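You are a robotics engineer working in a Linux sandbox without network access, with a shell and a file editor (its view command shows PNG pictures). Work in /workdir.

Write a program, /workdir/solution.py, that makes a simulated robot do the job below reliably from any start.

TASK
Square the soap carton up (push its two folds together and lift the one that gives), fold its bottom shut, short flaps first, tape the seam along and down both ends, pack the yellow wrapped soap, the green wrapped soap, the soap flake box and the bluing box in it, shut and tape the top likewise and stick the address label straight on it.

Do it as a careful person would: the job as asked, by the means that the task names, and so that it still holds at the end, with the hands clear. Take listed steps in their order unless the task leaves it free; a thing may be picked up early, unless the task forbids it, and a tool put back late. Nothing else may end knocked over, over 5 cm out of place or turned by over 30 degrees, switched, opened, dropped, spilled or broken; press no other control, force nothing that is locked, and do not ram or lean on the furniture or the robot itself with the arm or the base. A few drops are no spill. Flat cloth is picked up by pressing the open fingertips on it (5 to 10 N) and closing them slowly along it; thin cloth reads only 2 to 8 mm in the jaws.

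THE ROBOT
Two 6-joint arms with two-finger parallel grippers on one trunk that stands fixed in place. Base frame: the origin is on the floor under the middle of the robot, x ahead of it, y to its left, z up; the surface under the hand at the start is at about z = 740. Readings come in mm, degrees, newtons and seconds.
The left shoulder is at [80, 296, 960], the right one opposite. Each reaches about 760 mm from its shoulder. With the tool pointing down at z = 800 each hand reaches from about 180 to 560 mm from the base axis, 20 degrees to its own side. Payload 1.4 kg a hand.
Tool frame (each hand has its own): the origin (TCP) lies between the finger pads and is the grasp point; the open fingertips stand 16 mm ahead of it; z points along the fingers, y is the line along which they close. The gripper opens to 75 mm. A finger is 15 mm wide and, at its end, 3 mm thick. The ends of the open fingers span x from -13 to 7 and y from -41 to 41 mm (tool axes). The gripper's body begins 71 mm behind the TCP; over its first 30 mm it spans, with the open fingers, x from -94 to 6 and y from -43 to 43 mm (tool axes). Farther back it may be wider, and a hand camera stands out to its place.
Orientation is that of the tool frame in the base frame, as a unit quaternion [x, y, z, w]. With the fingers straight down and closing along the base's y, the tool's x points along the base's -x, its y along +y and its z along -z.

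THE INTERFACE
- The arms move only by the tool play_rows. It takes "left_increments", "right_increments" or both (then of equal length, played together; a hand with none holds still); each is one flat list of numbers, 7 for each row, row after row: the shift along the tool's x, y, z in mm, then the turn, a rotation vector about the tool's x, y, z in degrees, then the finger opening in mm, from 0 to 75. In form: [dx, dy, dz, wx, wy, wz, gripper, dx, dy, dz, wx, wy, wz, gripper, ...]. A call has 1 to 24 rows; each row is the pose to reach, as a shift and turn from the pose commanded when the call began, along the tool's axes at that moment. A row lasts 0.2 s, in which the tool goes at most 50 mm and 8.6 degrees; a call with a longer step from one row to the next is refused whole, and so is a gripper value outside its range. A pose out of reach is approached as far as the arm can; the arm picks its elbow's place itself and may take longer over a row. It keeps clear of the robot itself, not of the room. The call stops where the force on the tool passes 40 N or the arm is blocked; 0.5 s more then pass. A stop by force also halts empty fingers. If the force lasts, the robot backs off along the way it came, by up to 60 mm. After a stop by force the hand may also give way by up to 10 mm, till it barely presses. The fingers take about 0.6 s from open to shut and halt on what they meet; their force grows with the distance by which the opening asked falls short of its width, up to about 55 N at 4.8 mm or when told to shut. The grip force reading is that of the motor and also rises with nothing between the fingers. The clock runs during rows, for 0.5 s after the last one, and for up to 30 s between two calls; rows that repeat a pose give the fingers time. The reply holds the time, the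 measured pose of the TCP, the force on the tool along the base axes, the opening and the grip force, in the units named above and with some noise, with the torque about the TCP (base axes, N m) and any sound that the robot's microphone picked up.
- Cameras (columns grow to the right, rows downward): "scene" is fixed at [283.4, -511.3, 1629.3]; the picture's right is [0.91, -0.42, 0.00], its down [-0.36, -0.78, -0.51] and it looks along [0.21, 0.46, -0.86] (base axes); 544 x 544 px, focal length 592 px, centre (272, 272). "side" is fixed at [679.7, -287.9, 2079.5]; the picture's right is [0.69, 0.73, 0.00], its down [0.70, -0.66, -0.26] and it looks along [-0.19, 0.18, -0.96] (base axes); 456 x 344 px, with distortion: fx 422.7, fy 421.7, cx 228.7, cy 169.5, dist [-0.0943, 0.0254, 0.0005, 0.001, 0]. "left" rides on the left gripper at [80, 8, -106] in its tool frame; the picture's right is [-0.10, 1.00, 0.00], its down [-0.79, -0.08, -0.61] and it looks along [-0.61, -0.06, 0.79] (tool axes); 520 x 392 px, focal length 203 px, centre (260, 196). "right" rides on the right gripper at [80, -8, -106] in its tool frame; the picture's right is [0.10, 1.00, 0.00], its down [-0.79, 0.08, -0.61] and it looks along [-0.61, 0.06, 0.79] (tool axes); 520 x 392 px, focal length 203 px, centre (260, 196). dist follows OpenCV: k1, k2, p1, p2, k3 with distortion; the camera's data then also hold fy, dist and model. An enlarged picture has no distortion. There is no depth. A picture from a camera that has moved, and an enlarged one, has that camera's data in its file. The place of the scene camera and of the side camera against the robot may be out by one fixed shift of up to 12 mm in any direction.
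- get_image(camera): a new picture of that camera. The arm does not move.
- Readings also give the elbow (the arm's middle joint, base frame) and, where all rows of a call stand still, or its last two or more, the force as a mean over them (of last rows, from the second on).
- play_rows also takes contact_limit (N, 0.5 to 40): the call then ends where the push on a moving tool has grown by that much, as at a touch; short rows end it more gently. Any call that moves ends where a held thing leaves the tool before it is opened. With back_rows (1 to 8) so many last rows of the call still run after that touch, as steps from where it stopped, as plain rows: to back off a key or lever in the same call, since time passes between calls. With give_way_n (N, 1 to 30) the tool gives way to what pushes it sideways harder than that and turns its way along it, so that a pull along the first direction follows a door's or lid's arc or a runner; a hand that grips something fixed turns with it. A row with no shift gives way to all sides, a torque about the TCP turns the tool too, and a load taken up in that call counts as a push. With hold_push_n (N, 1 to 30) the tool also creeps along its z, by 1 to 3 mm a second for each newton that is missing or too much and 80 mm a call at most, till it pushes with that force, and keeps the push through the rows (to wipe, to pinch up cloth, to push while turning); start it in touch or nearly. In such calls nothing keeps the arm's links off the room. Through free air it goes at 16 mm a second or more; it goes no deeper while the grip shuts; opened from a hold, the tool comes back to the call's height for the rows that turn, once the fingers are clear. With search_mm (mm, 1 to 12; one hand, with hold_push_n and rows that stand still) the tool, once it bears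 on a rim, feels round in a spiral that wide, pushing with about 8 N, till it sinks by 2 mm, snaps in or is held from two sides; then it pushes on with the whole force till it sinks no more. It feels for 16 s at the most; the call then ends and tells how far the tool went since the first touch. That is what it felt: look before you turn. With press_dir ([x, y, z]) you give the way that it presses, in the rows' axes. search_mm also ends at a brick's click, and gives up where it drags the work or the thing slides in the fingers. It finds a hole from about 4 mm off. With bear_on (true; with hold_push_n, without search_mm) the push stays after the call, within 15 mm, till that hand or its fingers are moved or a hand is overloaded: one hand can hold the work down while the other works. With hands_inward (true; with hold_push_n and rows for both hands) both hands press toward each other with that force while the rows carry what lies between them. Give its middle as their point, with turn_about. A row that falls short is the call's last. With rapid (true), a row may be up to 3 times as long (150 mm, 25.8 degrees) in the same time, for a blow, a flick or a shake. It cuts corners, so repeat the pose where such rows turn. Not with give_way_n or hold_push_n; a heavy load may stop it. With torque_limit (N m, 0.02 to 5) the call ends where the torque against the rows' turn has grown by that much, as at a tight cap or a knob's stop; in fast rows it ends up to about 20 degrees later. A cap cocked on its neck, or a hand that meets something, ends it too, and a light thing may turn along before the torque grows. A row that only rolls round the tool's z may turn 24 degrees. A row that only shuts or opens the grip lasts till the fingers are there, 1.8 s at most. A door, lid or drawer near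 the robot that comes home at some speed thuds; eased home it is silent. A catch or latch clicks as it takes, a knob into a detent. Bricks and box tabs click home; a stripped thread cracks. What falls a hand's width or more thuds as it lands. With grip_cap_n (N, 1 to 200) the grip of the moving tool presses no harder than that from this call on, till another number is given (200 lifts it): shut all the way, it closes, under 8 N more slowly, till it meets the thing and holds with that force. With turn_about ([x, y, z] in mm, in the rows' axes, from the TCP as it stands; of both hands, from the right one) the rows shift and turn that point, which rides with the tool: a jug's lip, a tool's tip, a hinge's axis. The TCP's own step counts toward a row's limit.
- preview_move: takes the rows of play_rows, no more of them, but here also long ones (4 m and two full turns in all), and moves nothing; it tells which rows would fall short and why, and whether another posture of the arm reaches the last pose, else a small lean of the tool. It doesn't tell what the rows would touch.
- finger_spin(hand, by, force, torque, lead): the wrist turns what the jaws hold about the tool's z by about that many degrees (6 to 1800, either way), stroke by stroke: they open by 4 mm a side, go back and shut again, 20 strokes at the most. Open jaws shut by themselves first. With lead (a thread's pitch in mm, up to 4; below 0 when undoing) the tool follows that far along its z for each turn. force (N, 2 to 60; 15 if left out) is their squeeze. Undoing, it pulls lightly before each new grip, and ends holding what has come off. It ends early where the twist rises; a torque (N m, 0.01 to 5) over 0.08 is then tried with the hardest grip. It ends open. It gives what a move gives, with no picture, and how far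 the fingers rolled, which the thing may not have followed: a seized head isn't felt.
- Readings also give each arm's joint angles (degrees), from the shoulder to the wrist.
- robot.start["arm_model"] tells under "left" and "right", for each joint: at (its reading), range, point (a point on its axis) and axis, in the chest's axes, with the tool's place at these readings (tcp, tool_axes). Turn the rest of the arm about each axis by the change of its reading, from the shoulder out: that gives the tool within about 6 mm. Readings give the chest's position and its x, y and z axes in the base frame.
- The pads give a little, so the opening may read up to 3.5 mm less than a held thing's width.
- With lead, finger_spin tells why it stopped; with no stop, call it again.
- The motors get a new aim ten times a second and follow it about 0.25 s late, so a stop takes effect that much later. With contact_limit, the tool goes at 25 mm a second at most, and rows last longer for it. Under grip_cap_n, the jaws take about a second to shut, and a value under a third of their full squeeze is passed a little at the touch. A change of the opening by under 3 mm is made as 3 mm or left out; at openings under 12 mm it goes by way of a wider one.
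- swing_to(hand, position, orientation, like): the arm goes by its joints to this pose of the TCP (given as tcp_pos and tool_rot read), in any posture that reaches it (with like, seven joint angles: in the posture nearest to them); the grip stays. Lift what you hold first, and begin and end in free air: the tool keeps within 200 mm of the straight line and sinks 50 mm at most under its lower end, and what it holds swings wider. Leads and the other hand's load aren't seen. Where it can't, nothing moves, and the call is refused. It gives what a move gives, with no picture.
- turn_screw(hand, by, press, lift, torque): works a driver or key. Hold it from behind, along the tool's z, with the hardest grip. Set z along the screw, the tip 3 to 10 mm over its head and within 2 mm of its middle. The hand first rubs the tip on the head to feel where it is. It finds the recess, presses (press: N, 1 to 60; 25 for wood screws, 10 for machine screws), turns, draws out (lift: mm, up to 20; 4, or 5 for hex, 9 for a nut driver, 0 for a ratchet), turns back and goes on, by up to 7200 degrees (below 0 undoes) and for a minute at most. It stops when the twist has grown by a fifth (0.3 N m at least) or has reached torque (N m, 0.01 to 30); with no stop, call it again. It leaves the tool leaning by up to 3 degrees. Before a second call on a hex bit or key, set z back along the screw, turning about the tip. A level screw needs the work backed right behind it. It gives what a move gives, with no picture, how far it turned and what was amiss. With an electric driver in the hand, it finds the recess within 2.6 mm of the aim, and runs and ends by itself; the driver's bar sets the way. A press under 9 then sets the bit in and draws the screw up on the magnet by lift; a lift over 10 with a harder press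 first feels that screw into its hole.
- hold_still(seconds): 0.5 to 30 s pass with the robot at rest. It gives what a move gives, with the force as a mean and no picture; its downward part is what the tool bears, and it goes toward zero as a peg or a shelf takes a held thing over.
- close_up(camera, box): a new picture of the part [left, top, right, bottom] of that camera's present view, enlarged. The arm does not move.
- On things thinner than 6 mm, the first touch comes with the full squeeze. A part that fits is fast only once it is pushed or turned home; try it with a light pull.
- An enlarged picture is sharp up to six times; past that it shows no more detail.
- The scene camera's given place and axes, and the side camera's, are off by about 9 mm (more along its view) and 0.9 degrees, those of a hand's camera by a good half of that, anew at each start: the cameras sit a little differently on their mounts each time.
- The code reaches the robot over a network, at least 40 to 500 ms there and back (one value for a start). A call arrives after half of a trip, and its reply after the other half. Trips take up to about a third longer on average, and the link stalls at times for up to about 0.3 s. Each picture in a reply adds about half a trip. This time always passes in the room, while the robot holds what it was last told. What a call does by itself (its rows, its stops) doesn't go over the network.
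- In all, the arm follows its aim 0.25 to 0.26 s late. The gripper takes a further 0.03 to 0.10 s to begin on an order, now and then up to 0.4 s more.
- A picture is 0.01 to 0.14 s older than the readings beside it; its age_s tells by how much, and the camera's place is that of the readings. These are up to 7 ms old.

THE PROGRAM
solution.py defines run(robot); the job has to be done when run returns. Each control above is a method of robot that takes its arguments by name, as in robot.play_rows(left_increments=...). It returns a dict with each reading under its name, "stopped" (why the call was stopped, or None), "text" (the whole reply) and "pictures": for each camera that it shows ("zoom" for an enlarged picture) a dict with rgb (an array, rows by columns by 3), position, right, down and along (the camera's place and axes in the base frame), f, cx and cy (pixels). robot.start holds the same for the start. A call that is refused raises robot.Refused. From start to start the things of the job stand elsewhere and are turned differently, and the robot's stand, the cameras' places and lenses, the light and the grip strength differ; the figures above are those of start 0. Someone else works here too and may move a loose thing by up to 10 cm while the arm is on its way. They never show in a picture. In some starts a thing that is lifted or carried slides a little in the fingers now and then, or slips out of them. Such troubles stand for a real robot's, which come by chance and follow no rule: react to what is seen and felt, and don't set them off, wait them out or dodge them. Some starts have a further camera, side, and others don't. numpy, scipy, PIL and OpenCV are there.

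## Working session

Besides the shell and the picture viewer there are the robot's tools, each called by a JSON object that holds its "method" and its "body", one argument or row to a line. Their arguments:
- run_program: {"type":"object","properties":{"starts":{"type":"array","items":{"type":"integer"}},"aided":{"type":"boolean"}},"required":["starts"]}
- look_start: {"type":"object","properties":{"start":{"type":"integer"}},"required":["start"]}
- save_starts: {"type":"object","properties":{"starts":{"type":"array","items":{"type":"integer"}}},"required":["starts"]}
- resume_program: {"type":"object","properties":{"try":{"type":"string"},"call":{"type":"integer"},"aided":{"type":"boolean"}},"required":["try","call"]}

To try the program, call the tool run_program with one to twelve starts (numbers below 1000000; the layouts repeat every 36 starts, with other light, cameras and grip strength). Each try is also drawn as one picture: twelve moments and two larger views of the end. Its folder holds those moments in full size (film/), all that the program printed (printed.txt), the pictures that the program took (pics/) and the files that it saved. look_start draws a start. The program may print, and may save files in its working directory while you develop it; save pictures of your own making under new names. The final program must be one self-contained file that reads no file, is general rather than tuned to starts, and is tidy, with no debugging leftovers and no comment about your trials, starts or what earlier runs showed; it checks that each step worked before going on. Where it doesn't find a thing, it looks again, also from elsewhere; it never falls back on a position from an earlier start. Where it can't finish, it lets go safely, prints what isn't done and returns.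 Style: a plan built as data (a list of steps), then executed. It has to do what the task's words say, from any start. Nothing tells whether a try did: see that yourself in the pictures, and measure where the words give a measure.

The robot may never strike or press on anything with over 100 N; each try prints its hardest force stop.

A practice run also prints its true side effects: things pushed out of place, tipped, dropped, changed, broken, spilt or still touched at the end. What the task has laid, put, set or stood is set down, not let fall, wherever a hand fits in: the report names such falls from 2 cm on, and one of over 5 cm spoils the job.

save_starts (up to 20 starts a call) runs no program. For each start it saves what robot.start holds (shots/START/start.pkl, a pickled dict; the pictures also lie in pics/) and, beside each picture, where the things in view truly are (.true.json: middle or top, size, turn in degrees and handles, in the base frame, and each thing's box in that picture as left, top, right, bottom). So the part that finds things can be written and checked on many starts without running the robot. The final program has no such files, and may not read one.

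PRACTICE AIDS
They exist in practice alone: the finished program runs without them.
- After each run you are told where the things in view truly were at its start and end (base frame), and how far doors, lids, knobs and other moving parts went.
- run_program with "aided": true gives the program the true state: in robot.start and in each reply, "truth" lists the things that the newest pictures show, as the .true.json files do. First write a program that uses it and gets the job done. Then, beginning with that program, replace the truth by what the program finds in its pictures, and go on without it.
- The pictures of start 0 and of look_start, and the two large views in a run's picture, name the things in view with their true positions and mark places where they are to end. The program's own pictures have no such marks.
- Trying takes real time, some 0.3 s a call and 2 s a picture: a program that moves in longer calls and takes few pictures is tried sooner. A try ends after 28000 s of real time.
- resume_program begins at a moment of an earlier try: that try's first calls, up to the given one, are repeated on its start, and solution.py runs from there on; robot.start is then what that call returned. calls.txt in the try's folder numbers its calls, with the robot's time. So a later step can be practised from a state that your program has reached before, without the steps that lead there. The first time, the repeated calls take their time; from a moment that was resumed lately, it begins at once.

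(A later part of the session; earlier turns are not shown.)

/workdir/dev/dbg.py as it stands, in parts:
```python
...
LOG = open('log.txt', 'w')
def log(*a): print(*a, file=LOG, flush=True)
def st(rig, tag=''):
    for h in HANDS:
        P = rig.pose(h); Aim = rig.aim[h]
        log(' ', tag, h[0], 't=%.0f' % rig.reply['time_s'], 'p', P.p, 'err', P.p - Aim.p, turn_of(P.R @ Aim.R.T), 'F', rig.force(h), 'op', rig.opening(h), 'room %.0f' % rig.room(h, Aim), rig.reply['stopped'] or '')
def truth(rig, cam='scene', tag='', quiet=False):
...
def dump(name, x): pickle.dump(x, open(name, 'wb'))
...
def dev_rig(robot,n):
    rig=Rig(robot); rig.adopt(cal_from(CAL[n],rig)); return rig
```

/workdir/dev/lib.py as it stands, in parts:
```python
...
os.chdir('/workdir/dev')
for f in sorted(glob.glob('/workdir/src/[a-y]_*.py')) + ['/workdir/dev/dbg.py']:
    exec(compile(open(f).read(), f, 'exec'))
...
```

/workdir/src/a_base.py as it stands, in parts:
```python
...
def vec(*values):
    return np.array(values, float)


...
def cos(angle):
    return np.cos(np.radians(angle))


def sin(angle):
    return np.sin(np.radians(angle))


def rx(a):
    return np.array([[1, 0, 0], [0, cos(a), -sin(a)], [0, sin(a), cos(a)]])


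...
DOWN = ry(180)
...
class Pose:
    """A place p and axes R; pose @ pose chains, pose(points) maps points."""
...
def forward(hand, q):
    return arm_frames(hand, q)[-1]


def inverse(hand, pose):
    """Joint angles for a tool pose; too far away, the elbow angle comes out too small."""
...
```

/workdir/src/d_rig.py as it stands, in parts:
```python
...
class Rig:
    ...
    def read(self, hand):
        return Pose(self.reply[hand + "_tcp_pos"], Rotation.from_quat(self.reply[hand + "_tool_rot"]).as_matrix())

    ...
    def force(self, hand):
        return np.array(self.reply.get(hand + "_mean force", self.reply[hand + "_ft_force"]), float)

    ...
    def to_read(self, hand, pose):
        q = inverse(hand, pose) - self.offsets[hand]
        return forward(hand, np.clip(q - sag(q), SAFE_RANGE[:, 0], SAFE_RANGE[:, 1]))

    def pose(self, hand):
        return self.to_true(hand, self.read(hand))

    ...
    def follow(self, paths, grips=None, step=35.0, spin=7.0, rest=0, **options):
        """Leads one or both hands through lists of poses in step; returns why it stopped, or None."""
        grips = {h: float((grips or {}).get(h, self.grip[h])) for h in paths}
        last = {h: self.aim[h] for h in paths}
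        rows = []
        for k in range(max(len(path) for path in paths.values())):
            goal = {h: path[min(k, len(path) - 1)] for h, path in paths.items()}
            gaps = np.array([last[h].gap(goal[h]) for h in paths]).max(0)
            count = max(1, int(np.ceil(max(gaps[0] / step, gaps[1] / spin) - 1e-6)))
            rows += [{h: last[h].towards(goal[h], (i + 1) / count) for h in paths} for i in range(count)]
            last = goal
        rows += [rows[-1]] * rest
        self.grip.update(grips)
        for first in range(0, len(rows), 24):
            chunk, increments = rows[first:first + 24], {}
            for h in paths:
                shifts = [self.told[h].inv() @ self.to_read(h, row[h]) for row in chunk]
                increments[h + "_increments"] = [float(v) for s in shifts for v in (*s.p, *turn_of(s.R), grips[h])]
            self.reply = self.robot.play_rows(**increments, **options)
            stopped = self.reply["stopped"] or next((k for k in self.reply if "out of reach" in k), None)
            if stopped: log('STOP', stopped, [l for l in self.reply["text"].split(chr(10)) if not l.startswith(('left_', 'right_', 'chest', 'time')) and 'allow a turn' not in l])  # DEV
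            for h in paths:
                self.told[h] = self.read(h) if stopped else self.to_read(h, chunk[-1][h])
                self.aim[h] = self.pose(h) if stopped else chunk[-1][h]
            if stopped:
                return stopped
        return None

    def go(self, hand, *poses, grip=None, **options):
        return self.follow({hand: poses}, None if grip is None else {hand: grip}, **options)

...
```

View /workdir/dev/t.png

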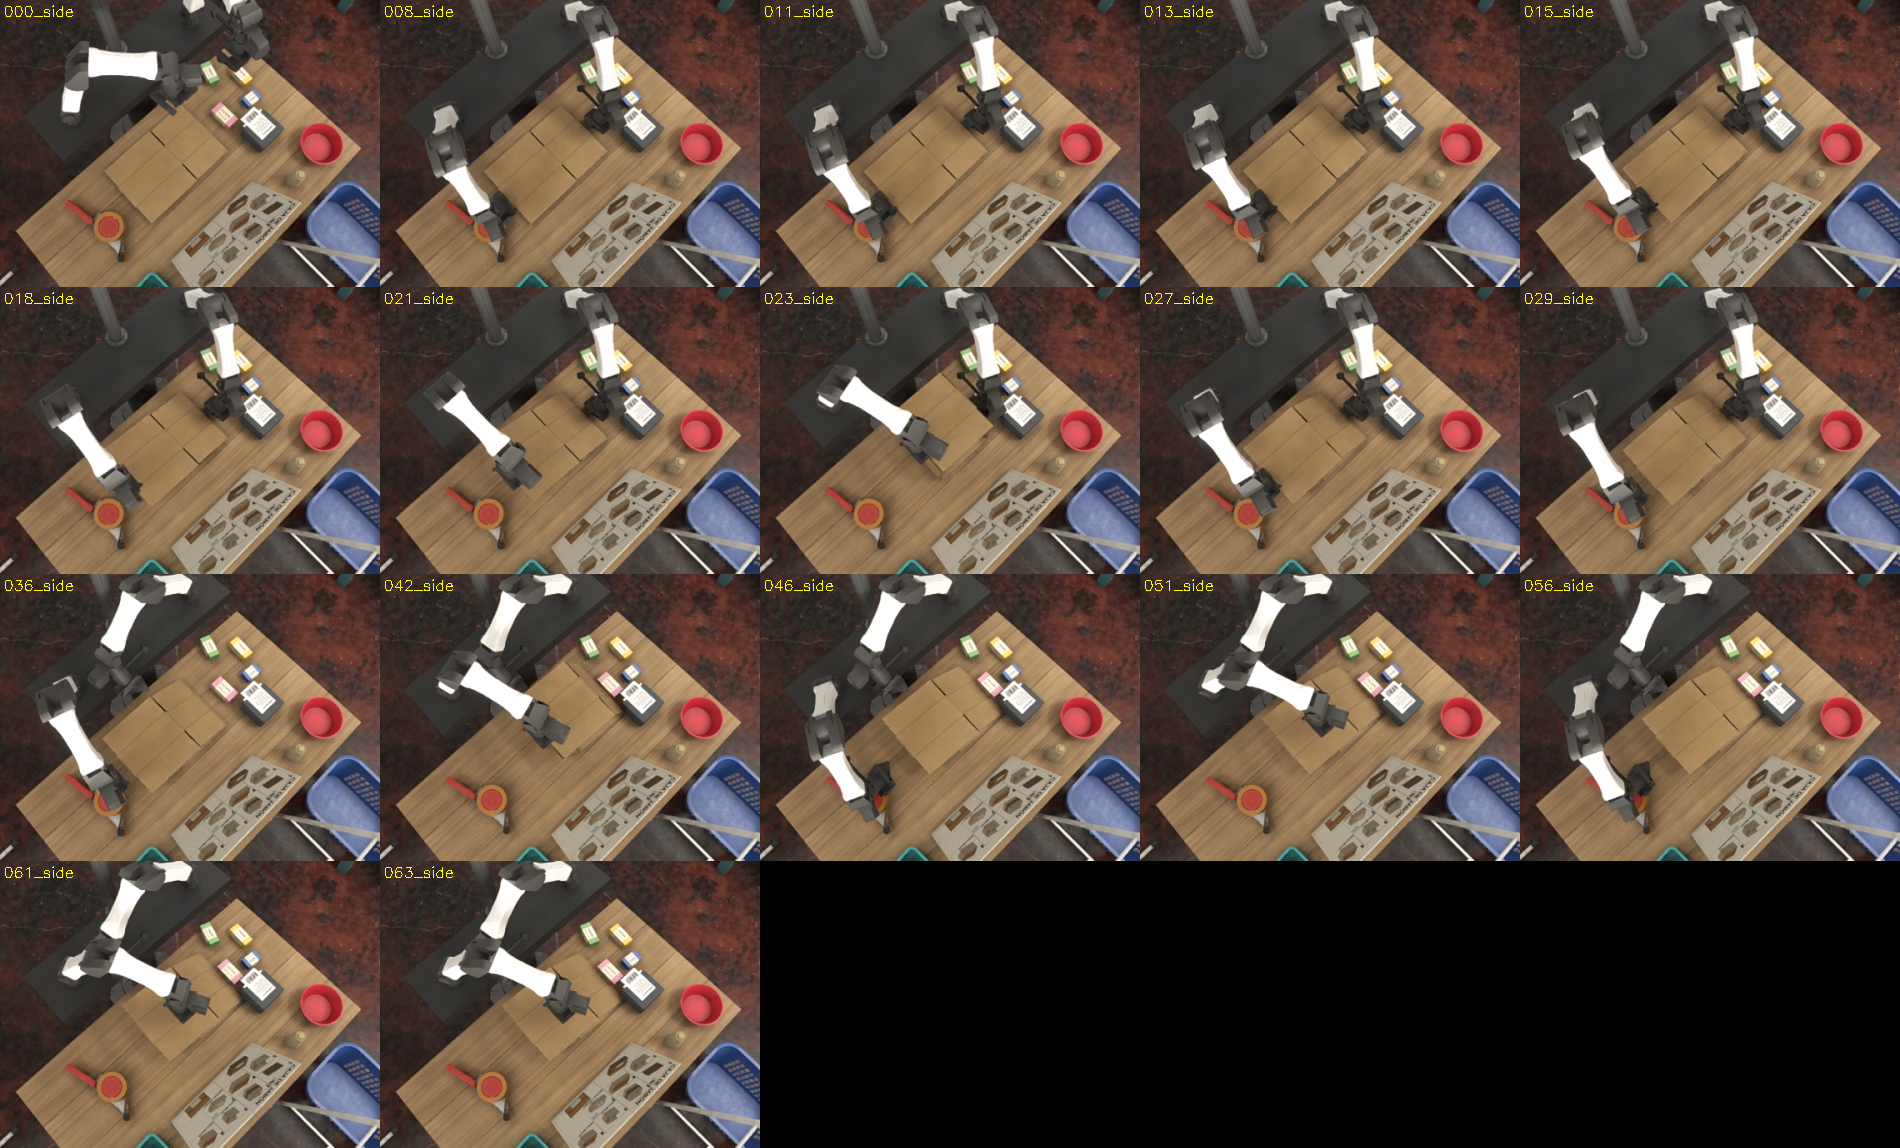

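```bash
cd /workdir
cat >> src/a_base.py <<'E'


STIFFNESS = vec(80, 80, 80, 10, 10, 10)
TIP = vec(0, 0, 15)


def pushing(hand, pose, force, point=TIP):
    """The pose to command so that the soft arm stands at pose, exerting force at a tool point."""
    q = inverse(hand, pose)
    slopes = np.array([forward(hand, q + d)(point) - forward(hand, q - d)(point) for d in 0.5 * np.eye(6)])
    torques = np.degrees(slopes) @ np.asarray(force, float) / 1000
    return forward(hand, q + np.degrees(torques / STIFFNESS))
E
python3 - <<'E'
import re
s=open('/workdir/src/d_rig.py').read()
s=s.replace("""            for h in paths:
                self.told[h] = self.read(h) if stopped""","""            for h in paths: REC.append((h, stopped, np.array([inverse(h, P) for P in [self.told[h]] + [self.to_read(h, row[h]) for row in chunk]]), inverse(h, self.read(h)), self.force(h)))  # DEV
            for h in paths:
                self.told[h] = self.read(h) if stopped""")
open('/workdir/src/d_rig.py','w').write(s)
s=open('/workdir/dev/dbg.py').read()
s=s.replace("def log(*a)","REC = []\nimport atexit; atexit.register(lambda: REC and pickle.dump(REC, open('rec.pkl', 'wb')))\ndef log(*a)",1)
open('/workdir/dev/dbg.py','w').write(s)
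E
cat > dev/e9.py <<'E'
def run(robot):
    rig=dev_rig(robot,0)
    C=Pose((400,-65,740))
    def at(v,z,lean,point): 
        R=C.R@rx(lean)@DOWN
        return Pose(C((0,v,z))-R@point,R)
    A=vec(0,-37.5,15)   # right finger's inner tip
    L=lambda v,z,F=(0,0,0): pushing('left',at(v,z,-28,TIP),C.R@vec(*F))
    R=lambda v,z,lean,F=(0,0,0): pushing('right',at(v,z,lean,A),C.R@vec(*F),A)
    rig.follow({'left':[L(135,150),L(135,6)],'right':[R(-310,150,25),R(-310,4,25)]},{'left':0,'right':75})
    rig.follow({'left':[L(128,2),L(122,0,(0,0,-12))],'right':[R(-305,0,25,(0,0,-2)),R(-288,0,25,(0,6,-1))]},step=6); st(rig,'in'); truth(rig,'right')
    rig.follow({'left':[L(122,0,(0,-10,-12))],'right':[R(-288,0,25,(0,10,0)),R(-286,36,25,(0,10,2))]},step=6); st(rig,'lift'); truth(rig,'right')
    for F in (14,18,22,26,30):
        rig.follow({'left':[L(122,0,(0,-F,-12))],'right':[R(-286,36,25,(0,F,2))]},step=8,spin=3); st(rig,f'F{F}'); D=truth(rig,'right')
        if D.get('right wall',D.get('back wall'))['now'] not in (2,178): break
    def arc(th,shift=0,drop=12): return (-120-170*cos(th)+3-shift,3+170*sin(th)-drop)
    rig.follow({'left':[L(122,0,(0,-4,-6)),L(122,2,(0,-2,0))],'right':[R(*arc(20),25,(0,6,2)),R(*arc(30),25,(0,3,1))]},step=10,spin=4); st(rig,'30'); truth(rig,'right')
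    ths=np.arange(35,91,5); sh=lambda t:165*(cos(30)-cos(t))/cos(30)
    rig.follow({'left':[L(122-sh(t),2,(0,-2,0)) for t in ths],'right':[R(*arc(t,sh(t)),25-max(0,t-60)*.2,(0,2,0)) for t in ths]},step=12,spin=4); st(rig,'90'); D=truth(rig,'side'); truth(rig,'right')
    rig.go('right',R(*arc(90,165),9,(0,2,-6)),step=8,spin=3); st(rig,'press'); truth(rig,'right')
    rig.go('left',L(0,20),L(140,220),step=25);  truth(rig,'side')
    for top in (130,165):
        path=[R(*arc(t,165,12*(165-t)/75),9*(165-t)/75,(0,2,-7)) for t in np.arange(90,top+1,5)]
        rig.go('right',*path,step=10); st(rig,f'top{top}'); truth(rig,'side'); truth(rig,'right')
        rig.go('right',*path[::-1],step=10); truth(rig,'side')
        break
    path=[R(*arc(t,165,12*(165-t)/75),9*(165-t)/75,(0,2,-7)) for t in np.arange(90,171,5)]
    rig.go('right',*path,step=10); st(rig,f'top'); truth(rig,'side'); truth(rig,'right')
    rig.go('right',*path[::-1],step=10); truth(rig,'side')
    rig.go('right',R(*arc(80,165),9,(0,0,-3)),R(*arc(70,165,-30),9),step=10); truth(rig,'side','rest')
    rig.reply=robot.hold_still(seconds=10);truth(rig)
    dump('rec.pkl',REC)
E
./mk dev/e9.py
```

```text
14:08:34
```

{"method": "run_program", "body": {
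  "starts": [0],
  "aided": true
}}

```text
start 0: the program ran to its end; ended at 77 s after 39 calls; force stops 3, the hardest at 43 N; side effects: none; picture: runs/017_start0/film.png
truly, at the start (base frame, mm): soap carton middle [400.0, -65.0, 742.0], turned -90.0 degrees; wrapped soap middle [345.0, 318.0, 759.0], turned -5.0 degrees; soap carton inside top [355.0, -65.0, 828.0], turned -90.0 degrees; wrapped soap middle [252.0, 228.0, 759.0], turned -19.0 degrees; soap flake box middle [425.0, 140.0, 759.0], turned 0.0 degrees; bluing box middle [449.0, 272.0, 756.0], turned -96.0 degrees; address label middle [545.0, 195.0, 815.0], turned -90.0 degrees; soap carton left bottom flap middle [310.0, -30.0, 749.0], turned to 0.0 degrees (shut 90.0, open 0.0); soap carton front bottom flap middle [306.0, -65.0, 742.0], turned to 0.0 degrees (shut 90.0, open 0.0); soap carton left wall middle [400.0, -30.0, 749.0], turned to 2.0 degrees (shut 90.0, open 0.0); soap carton left top flap middle [490.0, -30.0, 749.0], turned to 0.0 degrees (shut 90.0, open 0.0); soap carton back bottom flap middle [306.0, -235.0, 752.0], turned to 0.0 degrees (shut 90.0, open 0.0); soap carton front top flap middle [494.0, -65.0, 742.0], turned to 0.0 degrees (shut 90.0, open 0.0); soap carton back wall middle [400.0, -235.0, 752.0], turned to 178.0 degrees (shut 90.0, open 0.0); soap carton right bottom flap middle [310.0, -270.0, 745.0], turned to -0.0 degrees (shut 90.0, open 0.0); label feeder middle [571.0, 195.0, 777.0], turned -90.0 degrees
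truly, at the end (base frame, mm): soap carton middle [443.0, -129.0, 742.0], turned -97.0 degrees; wrapped soap middle [345.0, 318.0, 759.0], turned -5.0 degrees; soap carton inside top [398.0, -124.0, 829.0], turned -97.0 degrees; wrapped soap middle [252.0, 228.0, 759.0], turned -19.0 degrees; soap flake box middle [428.0, 178.0, 759.0], turned -5.0 degrees; bluing box middle [449.0, 272.0, 756.0], turned -96.0 degrees; address label middle [546.0, 200.0, 815.0], turned -92.0 degrees; soap carton back wall middle [422.0, -297.0, 761.0], turned to 174.9 degrees (shut 90.0, open 0.0); soap carton right bottom flap middle [329.0, -321.0, 749.0], turned to -0.0 degrees (shut 90.0, open 0.0); soap carton back bottom flap middle [329.0, -286.0, 760.0], turned to 0.5 degrees (shut 90.0, open 0.0); red tape gun middle [410.0, -491.0, 769.0], turned 9.0 degrees; soap carton right top flap middle [507.0, -343.0, 749.0], turned to -0.6 degrees (shut 90.0, open 0.0); soap carton back top flap middle [515.0, -309.0, 761.0], turned to 0.7 degrees (shut 90.0, open 0.0); soap carton left bottom flap middle [358.0, -83.0, 754.0], turned to -1.0 degrees (shut 90.0, open 0.0); soap carton left wall middle [447.0, -94.0, 753.0], turned to 5.1 degrees (shut 90.0, open 0.0); label feeder middle [572.0, 199.0, 777.0], turned -92.0 degrees
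truly, parts that move: soap carton left bottom flap turns from 90 (shut) to 0 (open) degrees: 0 at the start, -1 to 0 on the way, -1 at the end; soap carton front bottom flap turns from 90 (shut) to 0 (open) degrees: 0 at the start, 0 to 0.2 on the way, 0.2 at the end; soap carton left wall turns from 90 (shut) to 0 (open) degrees: 2 at the start, 2 to 33.2 on the way, 5.1 at the end; soap carton left top flap turns from 90 (shut) to 0 (open) degrees: 0 at the start, 0 to 1.4 on the way, 1.3 at the end; soap carton back bottom flap turns from 90 (shut) to 0 (open) degrees: 0 at the start, 0 to 0.5 on the way, 0.5 at the end; soap carton front top flap turns from 90 (shut) to 0 (open) degrees: 0 at the start, -0.9 to 0.3 on the way, -0.9 at the end; soap carton back wall turns from 90 (shut) to 0 (open) degrees: 178 at the start, 146.8 to 178 on the way, 174.9 at the end; soap carton right bottom flap turns from 90 (shut) to 0 (open) degrees: -0 at the start, -0 to -0 on the way, -0 at the end
```

```bash
cd /workdir && N=90 ./last 5 380 'side|right|scene' 20 
```

```text
14:11:22
runs/017_start0
  in l t=7 p [401.1  74.  754. ] err [ 18.  -15.8  36.7] [-6.4 -2.2  0.4] F [-2.7  4.7 14.3] op 0.0 room 59 
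  in r t=7 p [ 396.9 -314.9  774.3] err [  3.3 -17.   -1. ] [-2.8 -0.9 -0.1] F [ 2.4 -5.8  1.1] op 75.1 room 36 
TRUTH  [401.0, -55.0, 742.0] -91.0 0 {'bbf': 0.0, 'btf': 0.0, 'back wall': 178.0, 'lbf': 0.0, 'ltf': 0.0, 'left wall': 2.0, 'rbf': -0.0, 'rtf': -0.0, 'right wall': 2.0}
  lift l t=12 p [400.7  70.9 755.3] err [ 9.8 25.9 19.4] [2.6 0.4 2.1] F [-0.7 14.  13.8] op 0.0 room 60 
  lift r t=12 p [ 394.3 -311.4  808. ] err [  3.7 -34.4 -16.9] [-7.3 -2.1  0.7] F [-0.4 -9.4 -2.7] op 75.1 room 28 
TRUTH  [401.0, -54.0, 751.0] -91.0 5 {'bbf': 0.0, 'btf': 0.0, 'back wall': 178.0, 'lbf': 0.0, 'ltf': 0.0, 'left wall': 2.0, 'rbf': -0.0, 'rtf': -0.0, 'right wall': 2.0}
  F14 l t=14 p [400.6  70.  755.9] err [ 8.2 42.3 10.9] [6.3 1.1 3.1] F [-3.6 16.1 13.9] op 0.0 room 58 
  F14 r t=14 p [ 394.6 -310.   809.9] err [  7.8 -49.9 -22.8] [-11.4  -3.5   1.4] F [  0.3 -14.3   0.1] op 75.1 room 26 
TRUTH  [401.0, -54.0, 752.0] -91.0 5 {'bbf': 0.0, 'btf': 0.0, 'back wall': 178.0, 'lbf': 0.0, 'ltf': 0.0, 'left wall': 2.0, 'rbf': -0.0, 'rtf': -0.0, 'right wall': 2.0}
  F18 l t=16 p [400.5  68.9 756.3] err [ 7.6 58.   1.5] [10.1  1.7  4.1] F [-0.9 21.  14.6] op 0.0 room 54 
  F18 r t=16 p [ 394.6 -309.1  811.5] err [ 11.4 -65.  -29.7] [-15.3  -5.    2.1] F [ -1.6 -16.9   0.3] op 75.1 room 25 
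TRUTH  [401.0, -54.0, 752.0] -91.0 5 {'bbf': 0.0, 'btf': 0.0, 'back wall': 178.0, 'lbf': 0.0, 'ltf': 0.0, 'left wall': 2.0, 'rbf': -0.0, 'rtf': -0.0, 'right wall': 2.0}
  F22 l t=18 p [400.7  67.9 756.6] err [ 8.3 73.3 -8.8] [13.7  2.1  5.3] F [ 2.  23.9 14.6] op 0.0 room 51 
  F22 r t=18 p [ 394.9 -308.   812.9] err [ 15.3 -79.2 -37.6] [-19.3  -6.8   2.8] F [ -0.4 -20.8   0.6] op 75.1 room 24 
TRUTH  [401.0, -54.0, 753.0] -91.0 5 {'bbf': 0.0, 'btf': 0.0, 'back wall': 178.0, 'lbf': 0.0, 'ltf': 0.0, 'left wall': 2.0, 'rbf': -0.0, 'rtf': -0.0, 'right wall': 2.0}
  F26 l t=20 p [400.4  67.  756.7] err [  9.5  87.9 -19.9] [17.4  2.7  6.8] F [-0.8 27.7 14.1] op 0.0 room 48 
  F26 r t=20 p [ 394.6 -306.9  814.8] err [ 18.2 -92.5 -45.8] [-23.2  -8.6   3.7] F [  0.7 -26.4  -0.4] op 75.1 room 22 
TRUTH  [401.0, -54.0, 753.0] -91.0 5 {'bbf': 0.0, 'btf': 0.0, 'back wall': 178.0, 'lbf': 0.0, 'ltf': 0.0, 'left wall': 2.0, 'rbf': -0.0, 'rtf': -0.0, 'right wall': 2.0}
STOP stopped in row 3 (right hand): the force on the tool passed its limit at 40 N (the readings are from after the stop); the commanded pose is now the measured one ['stops so far: 1, the hardest at 40 N', 'stopped in r
  F30 l t=22 p [404.9  53.9 756.3] err [0. 0. 0.] [0. 0. 0.] F [ 2.2 -4.8  0.7] op 0.0 room 62 stopped in row 3 (right hand): the force on the tool passed its limit at 40 N (the readings are from after the stop); the com
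  F30 r t=22 p [ 391.3 -283.3  830.9] err [0. 0. 0.] [0. 0. 0.] F [-3.5 -0.8  0.8] op 75.1 room 27 stopped in row 3 (right hand): the force on the tool passed its limit at 40 N (the readings are from after the stop); the
TRUTH  [403.0, -70.0, 757.0] -92.0 7 {'bbf': 0.1, 'btf': 0.0, 'back wall': 161.1, 'fbf': 0.2, 'lbf': 0.0, 'ltf': 0.0, 'left wall': 18.9, 'rbf': -0.0, 'right wall': 18.9}
  30 l t=24 p [398.7  61.1 758.6] err [-2.6  5.8 -0.9] [1.2 0.8 0.4] F [-3.   1.5 -1.3] op 0.0 room 61 
  30 r t=24 p [ 394.3 -278.7  843. ] err [-3.4  8.6 -8.6] [1.9 1.1 0. ] F [ 0.5 -1.4 -1.4] op 75.1 room 26 
TRUTH  [404.0, -66.0, 770.0] -91.0 13 {'bbf': 0.1, 'btf': 0.0, 'back wall': 169.9, 'fbf': 0.2, 'lbf': 0.0, 'ltf': 0.0, 'left wall': 10.1, 'rbf': -0.0, 'right wall': 10.1}
  90 l t=30 p [405.  -40.9 765.3] err [ 4.1 70.8  3.6] [10.9  4.7  2.8] F [-4.  20.3 13.4] op 0.0 room 45 
  90 r t=30 p [ 398.9 -310.2  934.7] err [ 0.1 -3.2  5.2] [ 1.1 -0.5 -0.4] F [ 1.  -8.9  7.1] op 75.1 room 10 
TRUTH  [407.0, -156.0, 784.0] -92.0 21 {'bbf': 0.1, 'btf': 0.0, 'back wall': 146.9, 'lbf': 0.0, 'ltf': 0.0, 'left wall': 33.1, 'rbf': -0.0, 'rtf': -0.1, 'right wall': 33.1}
TRUTH  [407.0, -156.0, 784.0] -92.0 21 {'bbf': 0.1, 'btf': 0.0, 'back wall': 146.8, 'lbf': 0.0, 'ltf': 0.0, 'left wall': 33.2, 'rbf': -0.0, 'rtf': -0.1, 'right wall': 33.2}
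  press l t=33 p [405.  -41.5 765.1] err [ 4.1 70.2  3.4] [10.9  4.8  2.9] F [-3.6 18.5 11. ] op 0.0 room 45 
  press r t=33 p [ 393.8 -302.7  946.7] err [-6.5 -0.9 35.9] [ 6.9 -1.1 -1.5] F [ -1.4 -17.6  19.5] op 75.1 room 15 
TRUTH  [405.0, -154.0, 790.0] -93.0 24 {'bbf': 0.1, 'btf': 0.0, 'back wall': 147.4, 'lbf': 0.0, 'ltf': 0.0, 'left wall': 32.6, 'rbf': -0.0, 'rtf': -0.1, 'right wall': 32.6}
TRUTH  [404.0, -101.0, 800.0] -90.0 29 {'bbf': 0.1, 'btf': 0.0, 'back wall': 173.1, 'fbf': 0.2, 'lbf': 0.0, 'ltf': 0.0, 'left wall': 6.9, 'rbf': -0.0, 'right wall': 6.9}
  top130 l t=42 p [401.8  83.8 965.3] err [ 1.8  1.8 -7.9] [1.  1.9 1. ] F [-1.3  0.2 -1.1] op 0.0 room 18 
  top130 r t=42 p [ 400.2 -172.6  897.3] err [-0.7 17.5 25. ] [8.3 0.2 0. ] F [-4.5 -6.6  7.1] op 75.1 room 25 
TRUTH  [409.0, 30.0, 796.0] -91.0 27 {'bbf': 0.1, 'btf': 0.0, 'back wall': 178.0, 'fbf': 0.2, 'ftf': 0.2, 'lbf': 0.0, 'left wall': 2.0, 'rbf': -0.0, 'right wall': 2.0}
TRUTH  [409.0, 30.0, 796.0] -91.0 27 {'bbf': 0.1, 'btf': 0.0, 'back wall': 178.0, 'fbf': 0.2, 'ftf': 0.1, 'lbf': 0.0, 'left wall': 2.0, 'rbf': -0.0, 'right wall': 2.0}
TRUTH  [406.0, -82.0, 798.0] -90.0 28 {'bbf': 0.1, 'btf': 0.0, 'back wall': 177.9, 'fbf': 0.2, 'lbf': 0.0, 'ltf': 0.4, 'left wall': 2.1, 'rbf': -0.0, 'right wall': 2.1}
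STOP stopped in row 3 (right hand): the force on the tool passed its limit at 42 N (the readings are from after the stop); the commanded pose is now the measured one ['stops so far: 2, the hardest at 42 N', 'stopped in r
  top l t=55 p [402.6  84.1 965.8] err [ 2.6  2.  -7.4] [0.9 1.8 1. ] F [ 0.2 -0.6  0.3] op 0.0 room 18 stopped in row 3 (right hand): the force on the tool passed its limit at 42 N (the readings are from after the stop)
  top r t=55 p [ 383.8 -162.2  904.7] err [0. 0. 0.] [0. 0. 0.] F [ 1.3 -1.6  1.7] op 75.1 room 18 stopped in row 3 (right hand): the force on the tool passed its limit at 42 N (the readings are from after the stop); the
TRUTH  [404.0, 36.0, 795.0] -93.0 27 {'bbf': 0.1, 'btf': 0.0, 'back wall': 175.2, 'fbf': 0.2, 'lbf': 0.0, 'ltf': 1.3, 'left wall': 4.8, 'rbf': -0.0, 'right wall': 4.8}
TRUTH  [404.0, 36.0, 795.0] -93.0 27 {'bbf': 0.1, 'btf': 0.0, 'back wall': 175.2, 'fbf': 0.2, 'lbf': 0.0, 'ltf': 1.3, 'left wall': 4.8, 'rbf': -0.0, 'right wall': 4.8}
STOP stopped in row 10 (right hand): the force on the tool passed its limit at 43 N (the readings are from after the stop); the commanded pose is now the measured one ['stops so far: 3, the hardest at 43 N', 'stopped in 
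TRUTH  [400.0, 42.0, 792.0] -94.0 25 {'bbf': 0.1, 'btf': 0.0, 'back wall': 175.3, 'fbf': 0.2, 'lbf': 0.0, 'ltf': 1.3, 'left wall': 4.7, 'rbf': -0.0, 'right wall': 4.7}
TRUTH rest [443.0, -129.0, 742.0] -97.0 0 {'bbf': 0.5, 'btf': 0.7, 'back wall': 174.9, 'lbf': -1.0, 'left wall': 5.1, 'rbf': -0.0, 'right wall': 5.1}
TRUTH  [443.0, -129.0, 742.0] -97.0 0 {'bbf': 0.5, 'btf': 0.7, 'back wall': 174.9, 'lbf': -1.0, 'left wall': 5.1, 'rbf': -0.0, 'rtf': -0.6, 'right wall': 5.1}
```

View /workdir/dev/t.png

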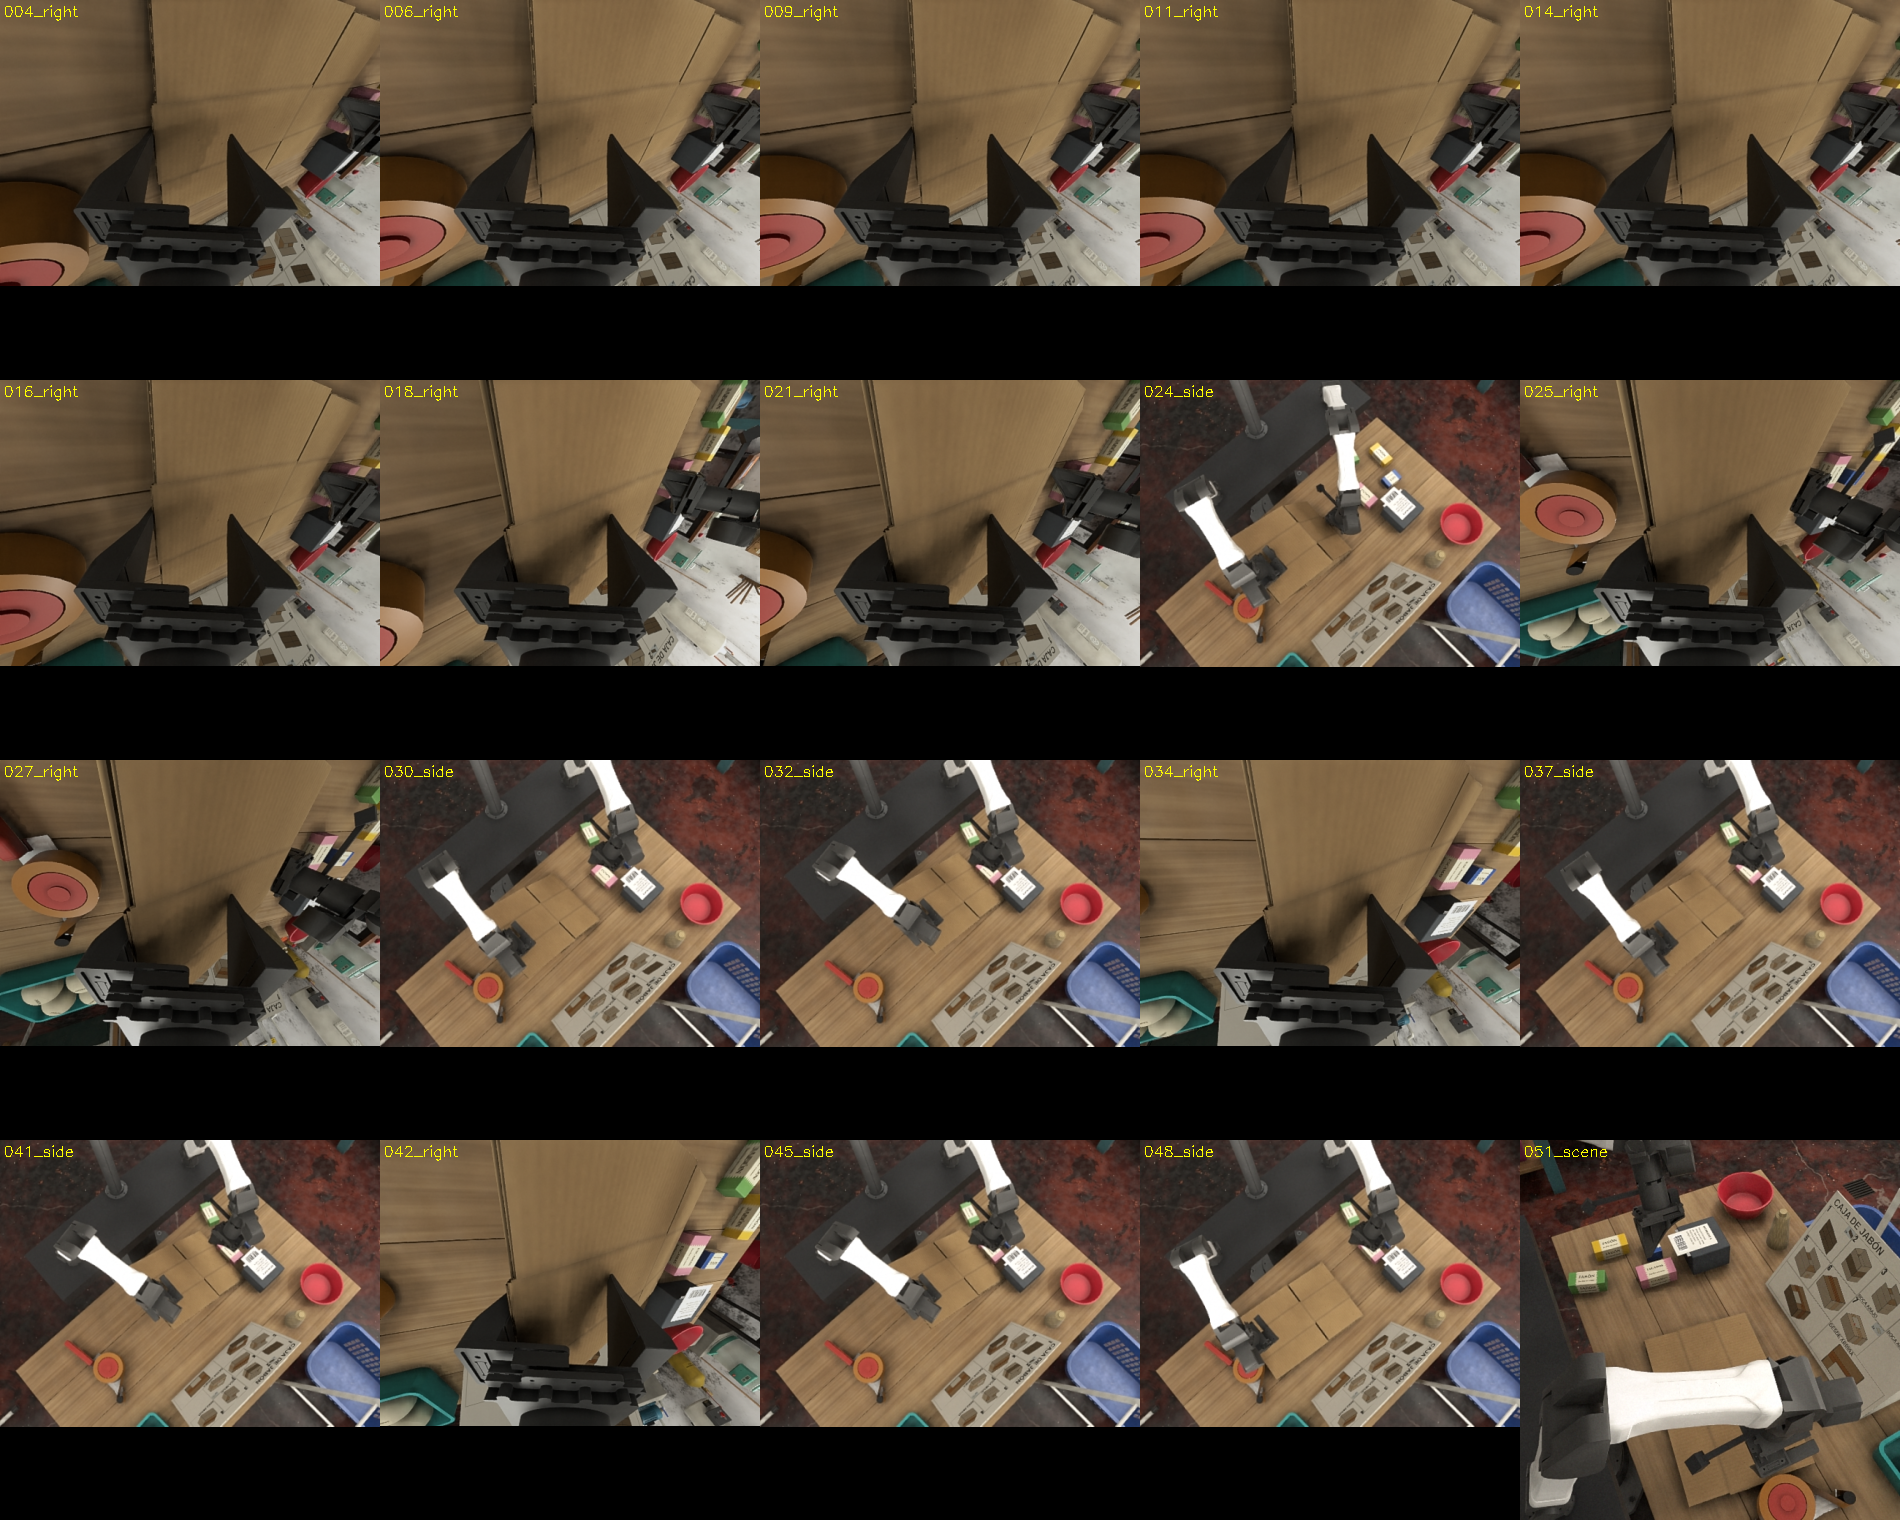

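```bash
cd /workdir && cat > dev/e9.py <<'E'
def run(robot):
    rig=dev_rig(robot,0)
    C=Pose((400,-65,740))
    def at(v,z,lean,point): 
        R=C.R@rx(lean)@DOWN
        return Pose(C((0,v,z))-R@point,R)
    L=lambda v,z,lean,F=(0,0,0): pushing('left',at(v,z,lean,TIP),C.R@vec(*F))
    R=lambda v,z,lean,F=(0,0,0): pushing('right',at(v,z,lean,TIP),C.R@vec(*F))
    rig.follow({'left':[L(135,150,0),L(135,6,0)],'right':[R(-310,150,0),R(-310,4,0)]},{'left':0,'right':0})
    rig.follow({'left':[L(128,2,0),L(123,0,0,(0,-3,-6))],'right':[R(-305,0,0,(0,0,-2)),R(-295,0,0,(0,6,-1))]},step=6); st(rig,'in'); truth(rig,'right')
    rig.follow({'left':[L(123,0,0,(0,-10,-6))],'right':[R(-295,0,0,(0,10,0)),R(-295,20,0,(0,10,2))]},step=6); st(rig,'lift'); truth(rig,'right')
    y0=rig.pose('right')(TIP); done=False; ll=0
    for F,ll in ((13,0),(13,15),(13,-20),(19,-20),(19,0),(19,15),(25,0)):
        for lean in (20,5,-10,-25)[::1 if (F,ll) in ((13,0),(13,-20),(19,0),(25,0)) else -1]:
            rig.follow({'left':[L(123,0,ll,(0,-F,-6))],'right':[R(-295,20,lean,(0,F,2))]},step=12,spin=4)
            log(F,ll,lean,rig.pose('right')(TIP)-y0,rig.force('right'),rig.pose('left')(TIP),rig.force('left'))
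            gap=np.linalg.norm(rig.pose('right')(TIP)-rig.pose('left')(TIP)); log('gap',gap)
            D=truth(rig,'right')
            if D.get('right wall',D.get('back wall'))['now'] not in (2,178) and 2.5<D['back wall']['now']<177.5: done=True; break
        if done: break
    def arc(th,shift=0,drop=10): return (-125-170*cos(th)-shift,7+170*sin(th)-drop)
    rig.follow({'left':[L(123,0,ll,(0,-10,-4)),L(123,2,-25,(0,-2,0))],'right':[R(*arc(20),lean,(0,10,2)),R(*arc(35),0,(0,3,1))]},step=10,spin=4); st(rig,'35'); truth(rig,'right')
    ths=np.arange(40,91,5); sh=lambda t:165*(cos(35)-cos(t))/cos(35)
    rig.follow({'left':[L(123-sh(t),2,-25-(t-35)*.65,(0,-2,0)) for t in ths],'right':[R(*arc(t,sh(t),10+(t-35)*.2),0,(0,2,0)) for t in ths]},step=12,spin=4); st(rig,'90'); D=truth(rig,'side'); truth(rig,'right')
    for top in (105,120):
        path=[R(*arc(t,165,22),0,(0,2,0)) for t in np.arange(60,top+1,5)]
        rig.go('right',*path[6:],step=10); st(rig,f'top{top}'); truth(rig,'side')
        rig.go('right',*path[::-1],step=10); truth(rig,'side','back')
        rig.go('right',*path[:7],step=10)
    dump('rec.pkl',REC)
E
./mk dev/e9.py
```

```text
14:13:37
```

{"method": "run_program", "body": {
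  "starts": [0],
  "aided": true
}}

```text
start 0: the program ran to its end; ended at 118 s after 77 calls; force stops 0; side effects: none; picture: runs/018_start0/film.png
truly, at the start (base frame, mm): soap carton middle [400.0, -65.0, 742.0], turned -90.0 degrees; wrapped soap middle [345.0, 318.0, 759.0], turned -5.0 degrees; soap carton inside top [355.0, -65.0, 828.0], turned -90.0 degrees; wrapped soap middle [252.0, 228.0, 759.0], turned -19.0 degrees; soap flake box middle [425.0, 140.0, 759.0], turned 0.0 degrees; bluing box middle [449.0, 272.0, 756.0], turned -96.0 degrees; address label middle [545.0, 195.0, 815.0], turned -90.0 degrees; soap carton left bottom flap middle [310.0, -30.0, 749.0], turned to 0.0 degrees (shut 90.0, open 0.0); soap carton front bottom flap middle [306.0, -65.0, 742.0], turned to 0.0 degrees (shut 90.0, open 0.0); soap carton left wall middle [400.0, -30.0, 749.0], turned to 2.0 degrees (shut 90.0, open 0.0); soap carton left top flap middle [490.0, -30.0, 749.0], turned to 0.0 degrees (shut 90.0, open 0.0); soap carton back bottom flap middle [306.0, -235.0, 752.0], turned to 0.0 degrees (shut 90.0, open 0.0); soap carton front top flap middle [494.0, -65.0, 742.0], turned to 0.0 degrees (shut 90.0, open 0.0); soap carton back wall middle [400.0, -235.0, 752.0], turned to 178.0 degrees (shut 90.0, open 0.0); soap carton right bottom flap middle [310.0, -270.0, 745.0], turned to -0.0 degrees (shut 90.0, open 0.0); label feeder middle [571.0, 195.0, 777.0], turned -90.0 degrees
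truly, at the end (base frame, mm): soap carton middle [397.0, -80.0, 742.0], turned -91.0 degrees; wrapped soap middle [345.0, 318.0, 759.0], turned -5.0 degrees; soap carton inside top [352.0, -80.0, 828.0], turned -91.0 degrees; wrapped soap middle [252.0, 228.0, 759.0], turned -19.0 degrees; soap flake box middle [425.0, 140.0, 759.0], turned 0.0 degrees; bluing box middle [449.0, 272.0, 756.0], turned -96.0 degrees; address label middle [545.0, 195.0, 815.0], turned -90.0 degrees; soap carton left wall middle [397.0, -45.0, 749.0], turned to 2.0 degrees (shut 90.0, open 0.0); soap carton front top flap middle [490.0, -81.0, 742.0], turned to 0.3 degrees (shut 90.0, open 0.0); soap carton front bottom flap middle [303.0, -79.0, 742.0], turned to 0.0 degrees (shut 90.0, open 0.0); soap carton left top flap middle [487.0, -46.0, 749.0], turned to -0.1 degrees (shut 90.0, open 0.0); soap carton left bottom flap middle [307.0, -44.0, 749.0], turned to 0.1 degrees (shut 90.0, open 0.0); soap carton back wall middle [395.0, -250.0, 752.0], turned to 178.0 degrees (shut 90.0, open 0.0); soap carton back top flap middle [489.0, -251.0, 751.0], turned to 0.2 degrees (shut 90.0, open 0.0); soap carton back bottom flap middle [301.0, -249.0, 751.0], turned to 0.2 degrees (shut 90.0, open 0.0); soap carton right wall middle [394.0, -286.0, 745.0], turned to 2.0 degrees (shut 90.0, open 0.0)
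truly, parts that move: soap carton left bottom flap turns from 90 (shut) to 0 (open) degrees: 0 at the start, 0 to 0.1 on the way, 0.1 at the end; soap carton front bottom flap turns from 90 (shut) to 0 (open) degrees: 0 at the start, 0 to 0 on the way, 0 at the end; soap carton left wall turns from 90 (shut) to 0 (open) degrees: 2 at the start, 2 to 2.2 on the way, 2 at the end; soap carton left top flap turns from 90 (shut) to 0 (open) degrees: 0 at the start, -0.1 to 0 on the way, -0.1 at the end; soap carton back bottom flap turns from 90 (shut) to 0 (open) degrees: 0 at the start, 0 to 0.2 on the way, 0.2 at the end; soap carton front top flap turns from 90 (shut) to 0 (open) degrees: 0 at the start, 0 to 0.3 on the way, 0.3 at the end; soap carton back wall turns from 90 (shut) to 0 (open) degrees: 178 at the start, 177.8 to 178 on the way, 178 at the end; soap carton right bottom flap turns from 90 (shut) to 0 (open) degrees: -0 at the start, -0 to -0 on the way, -0 at the end
```

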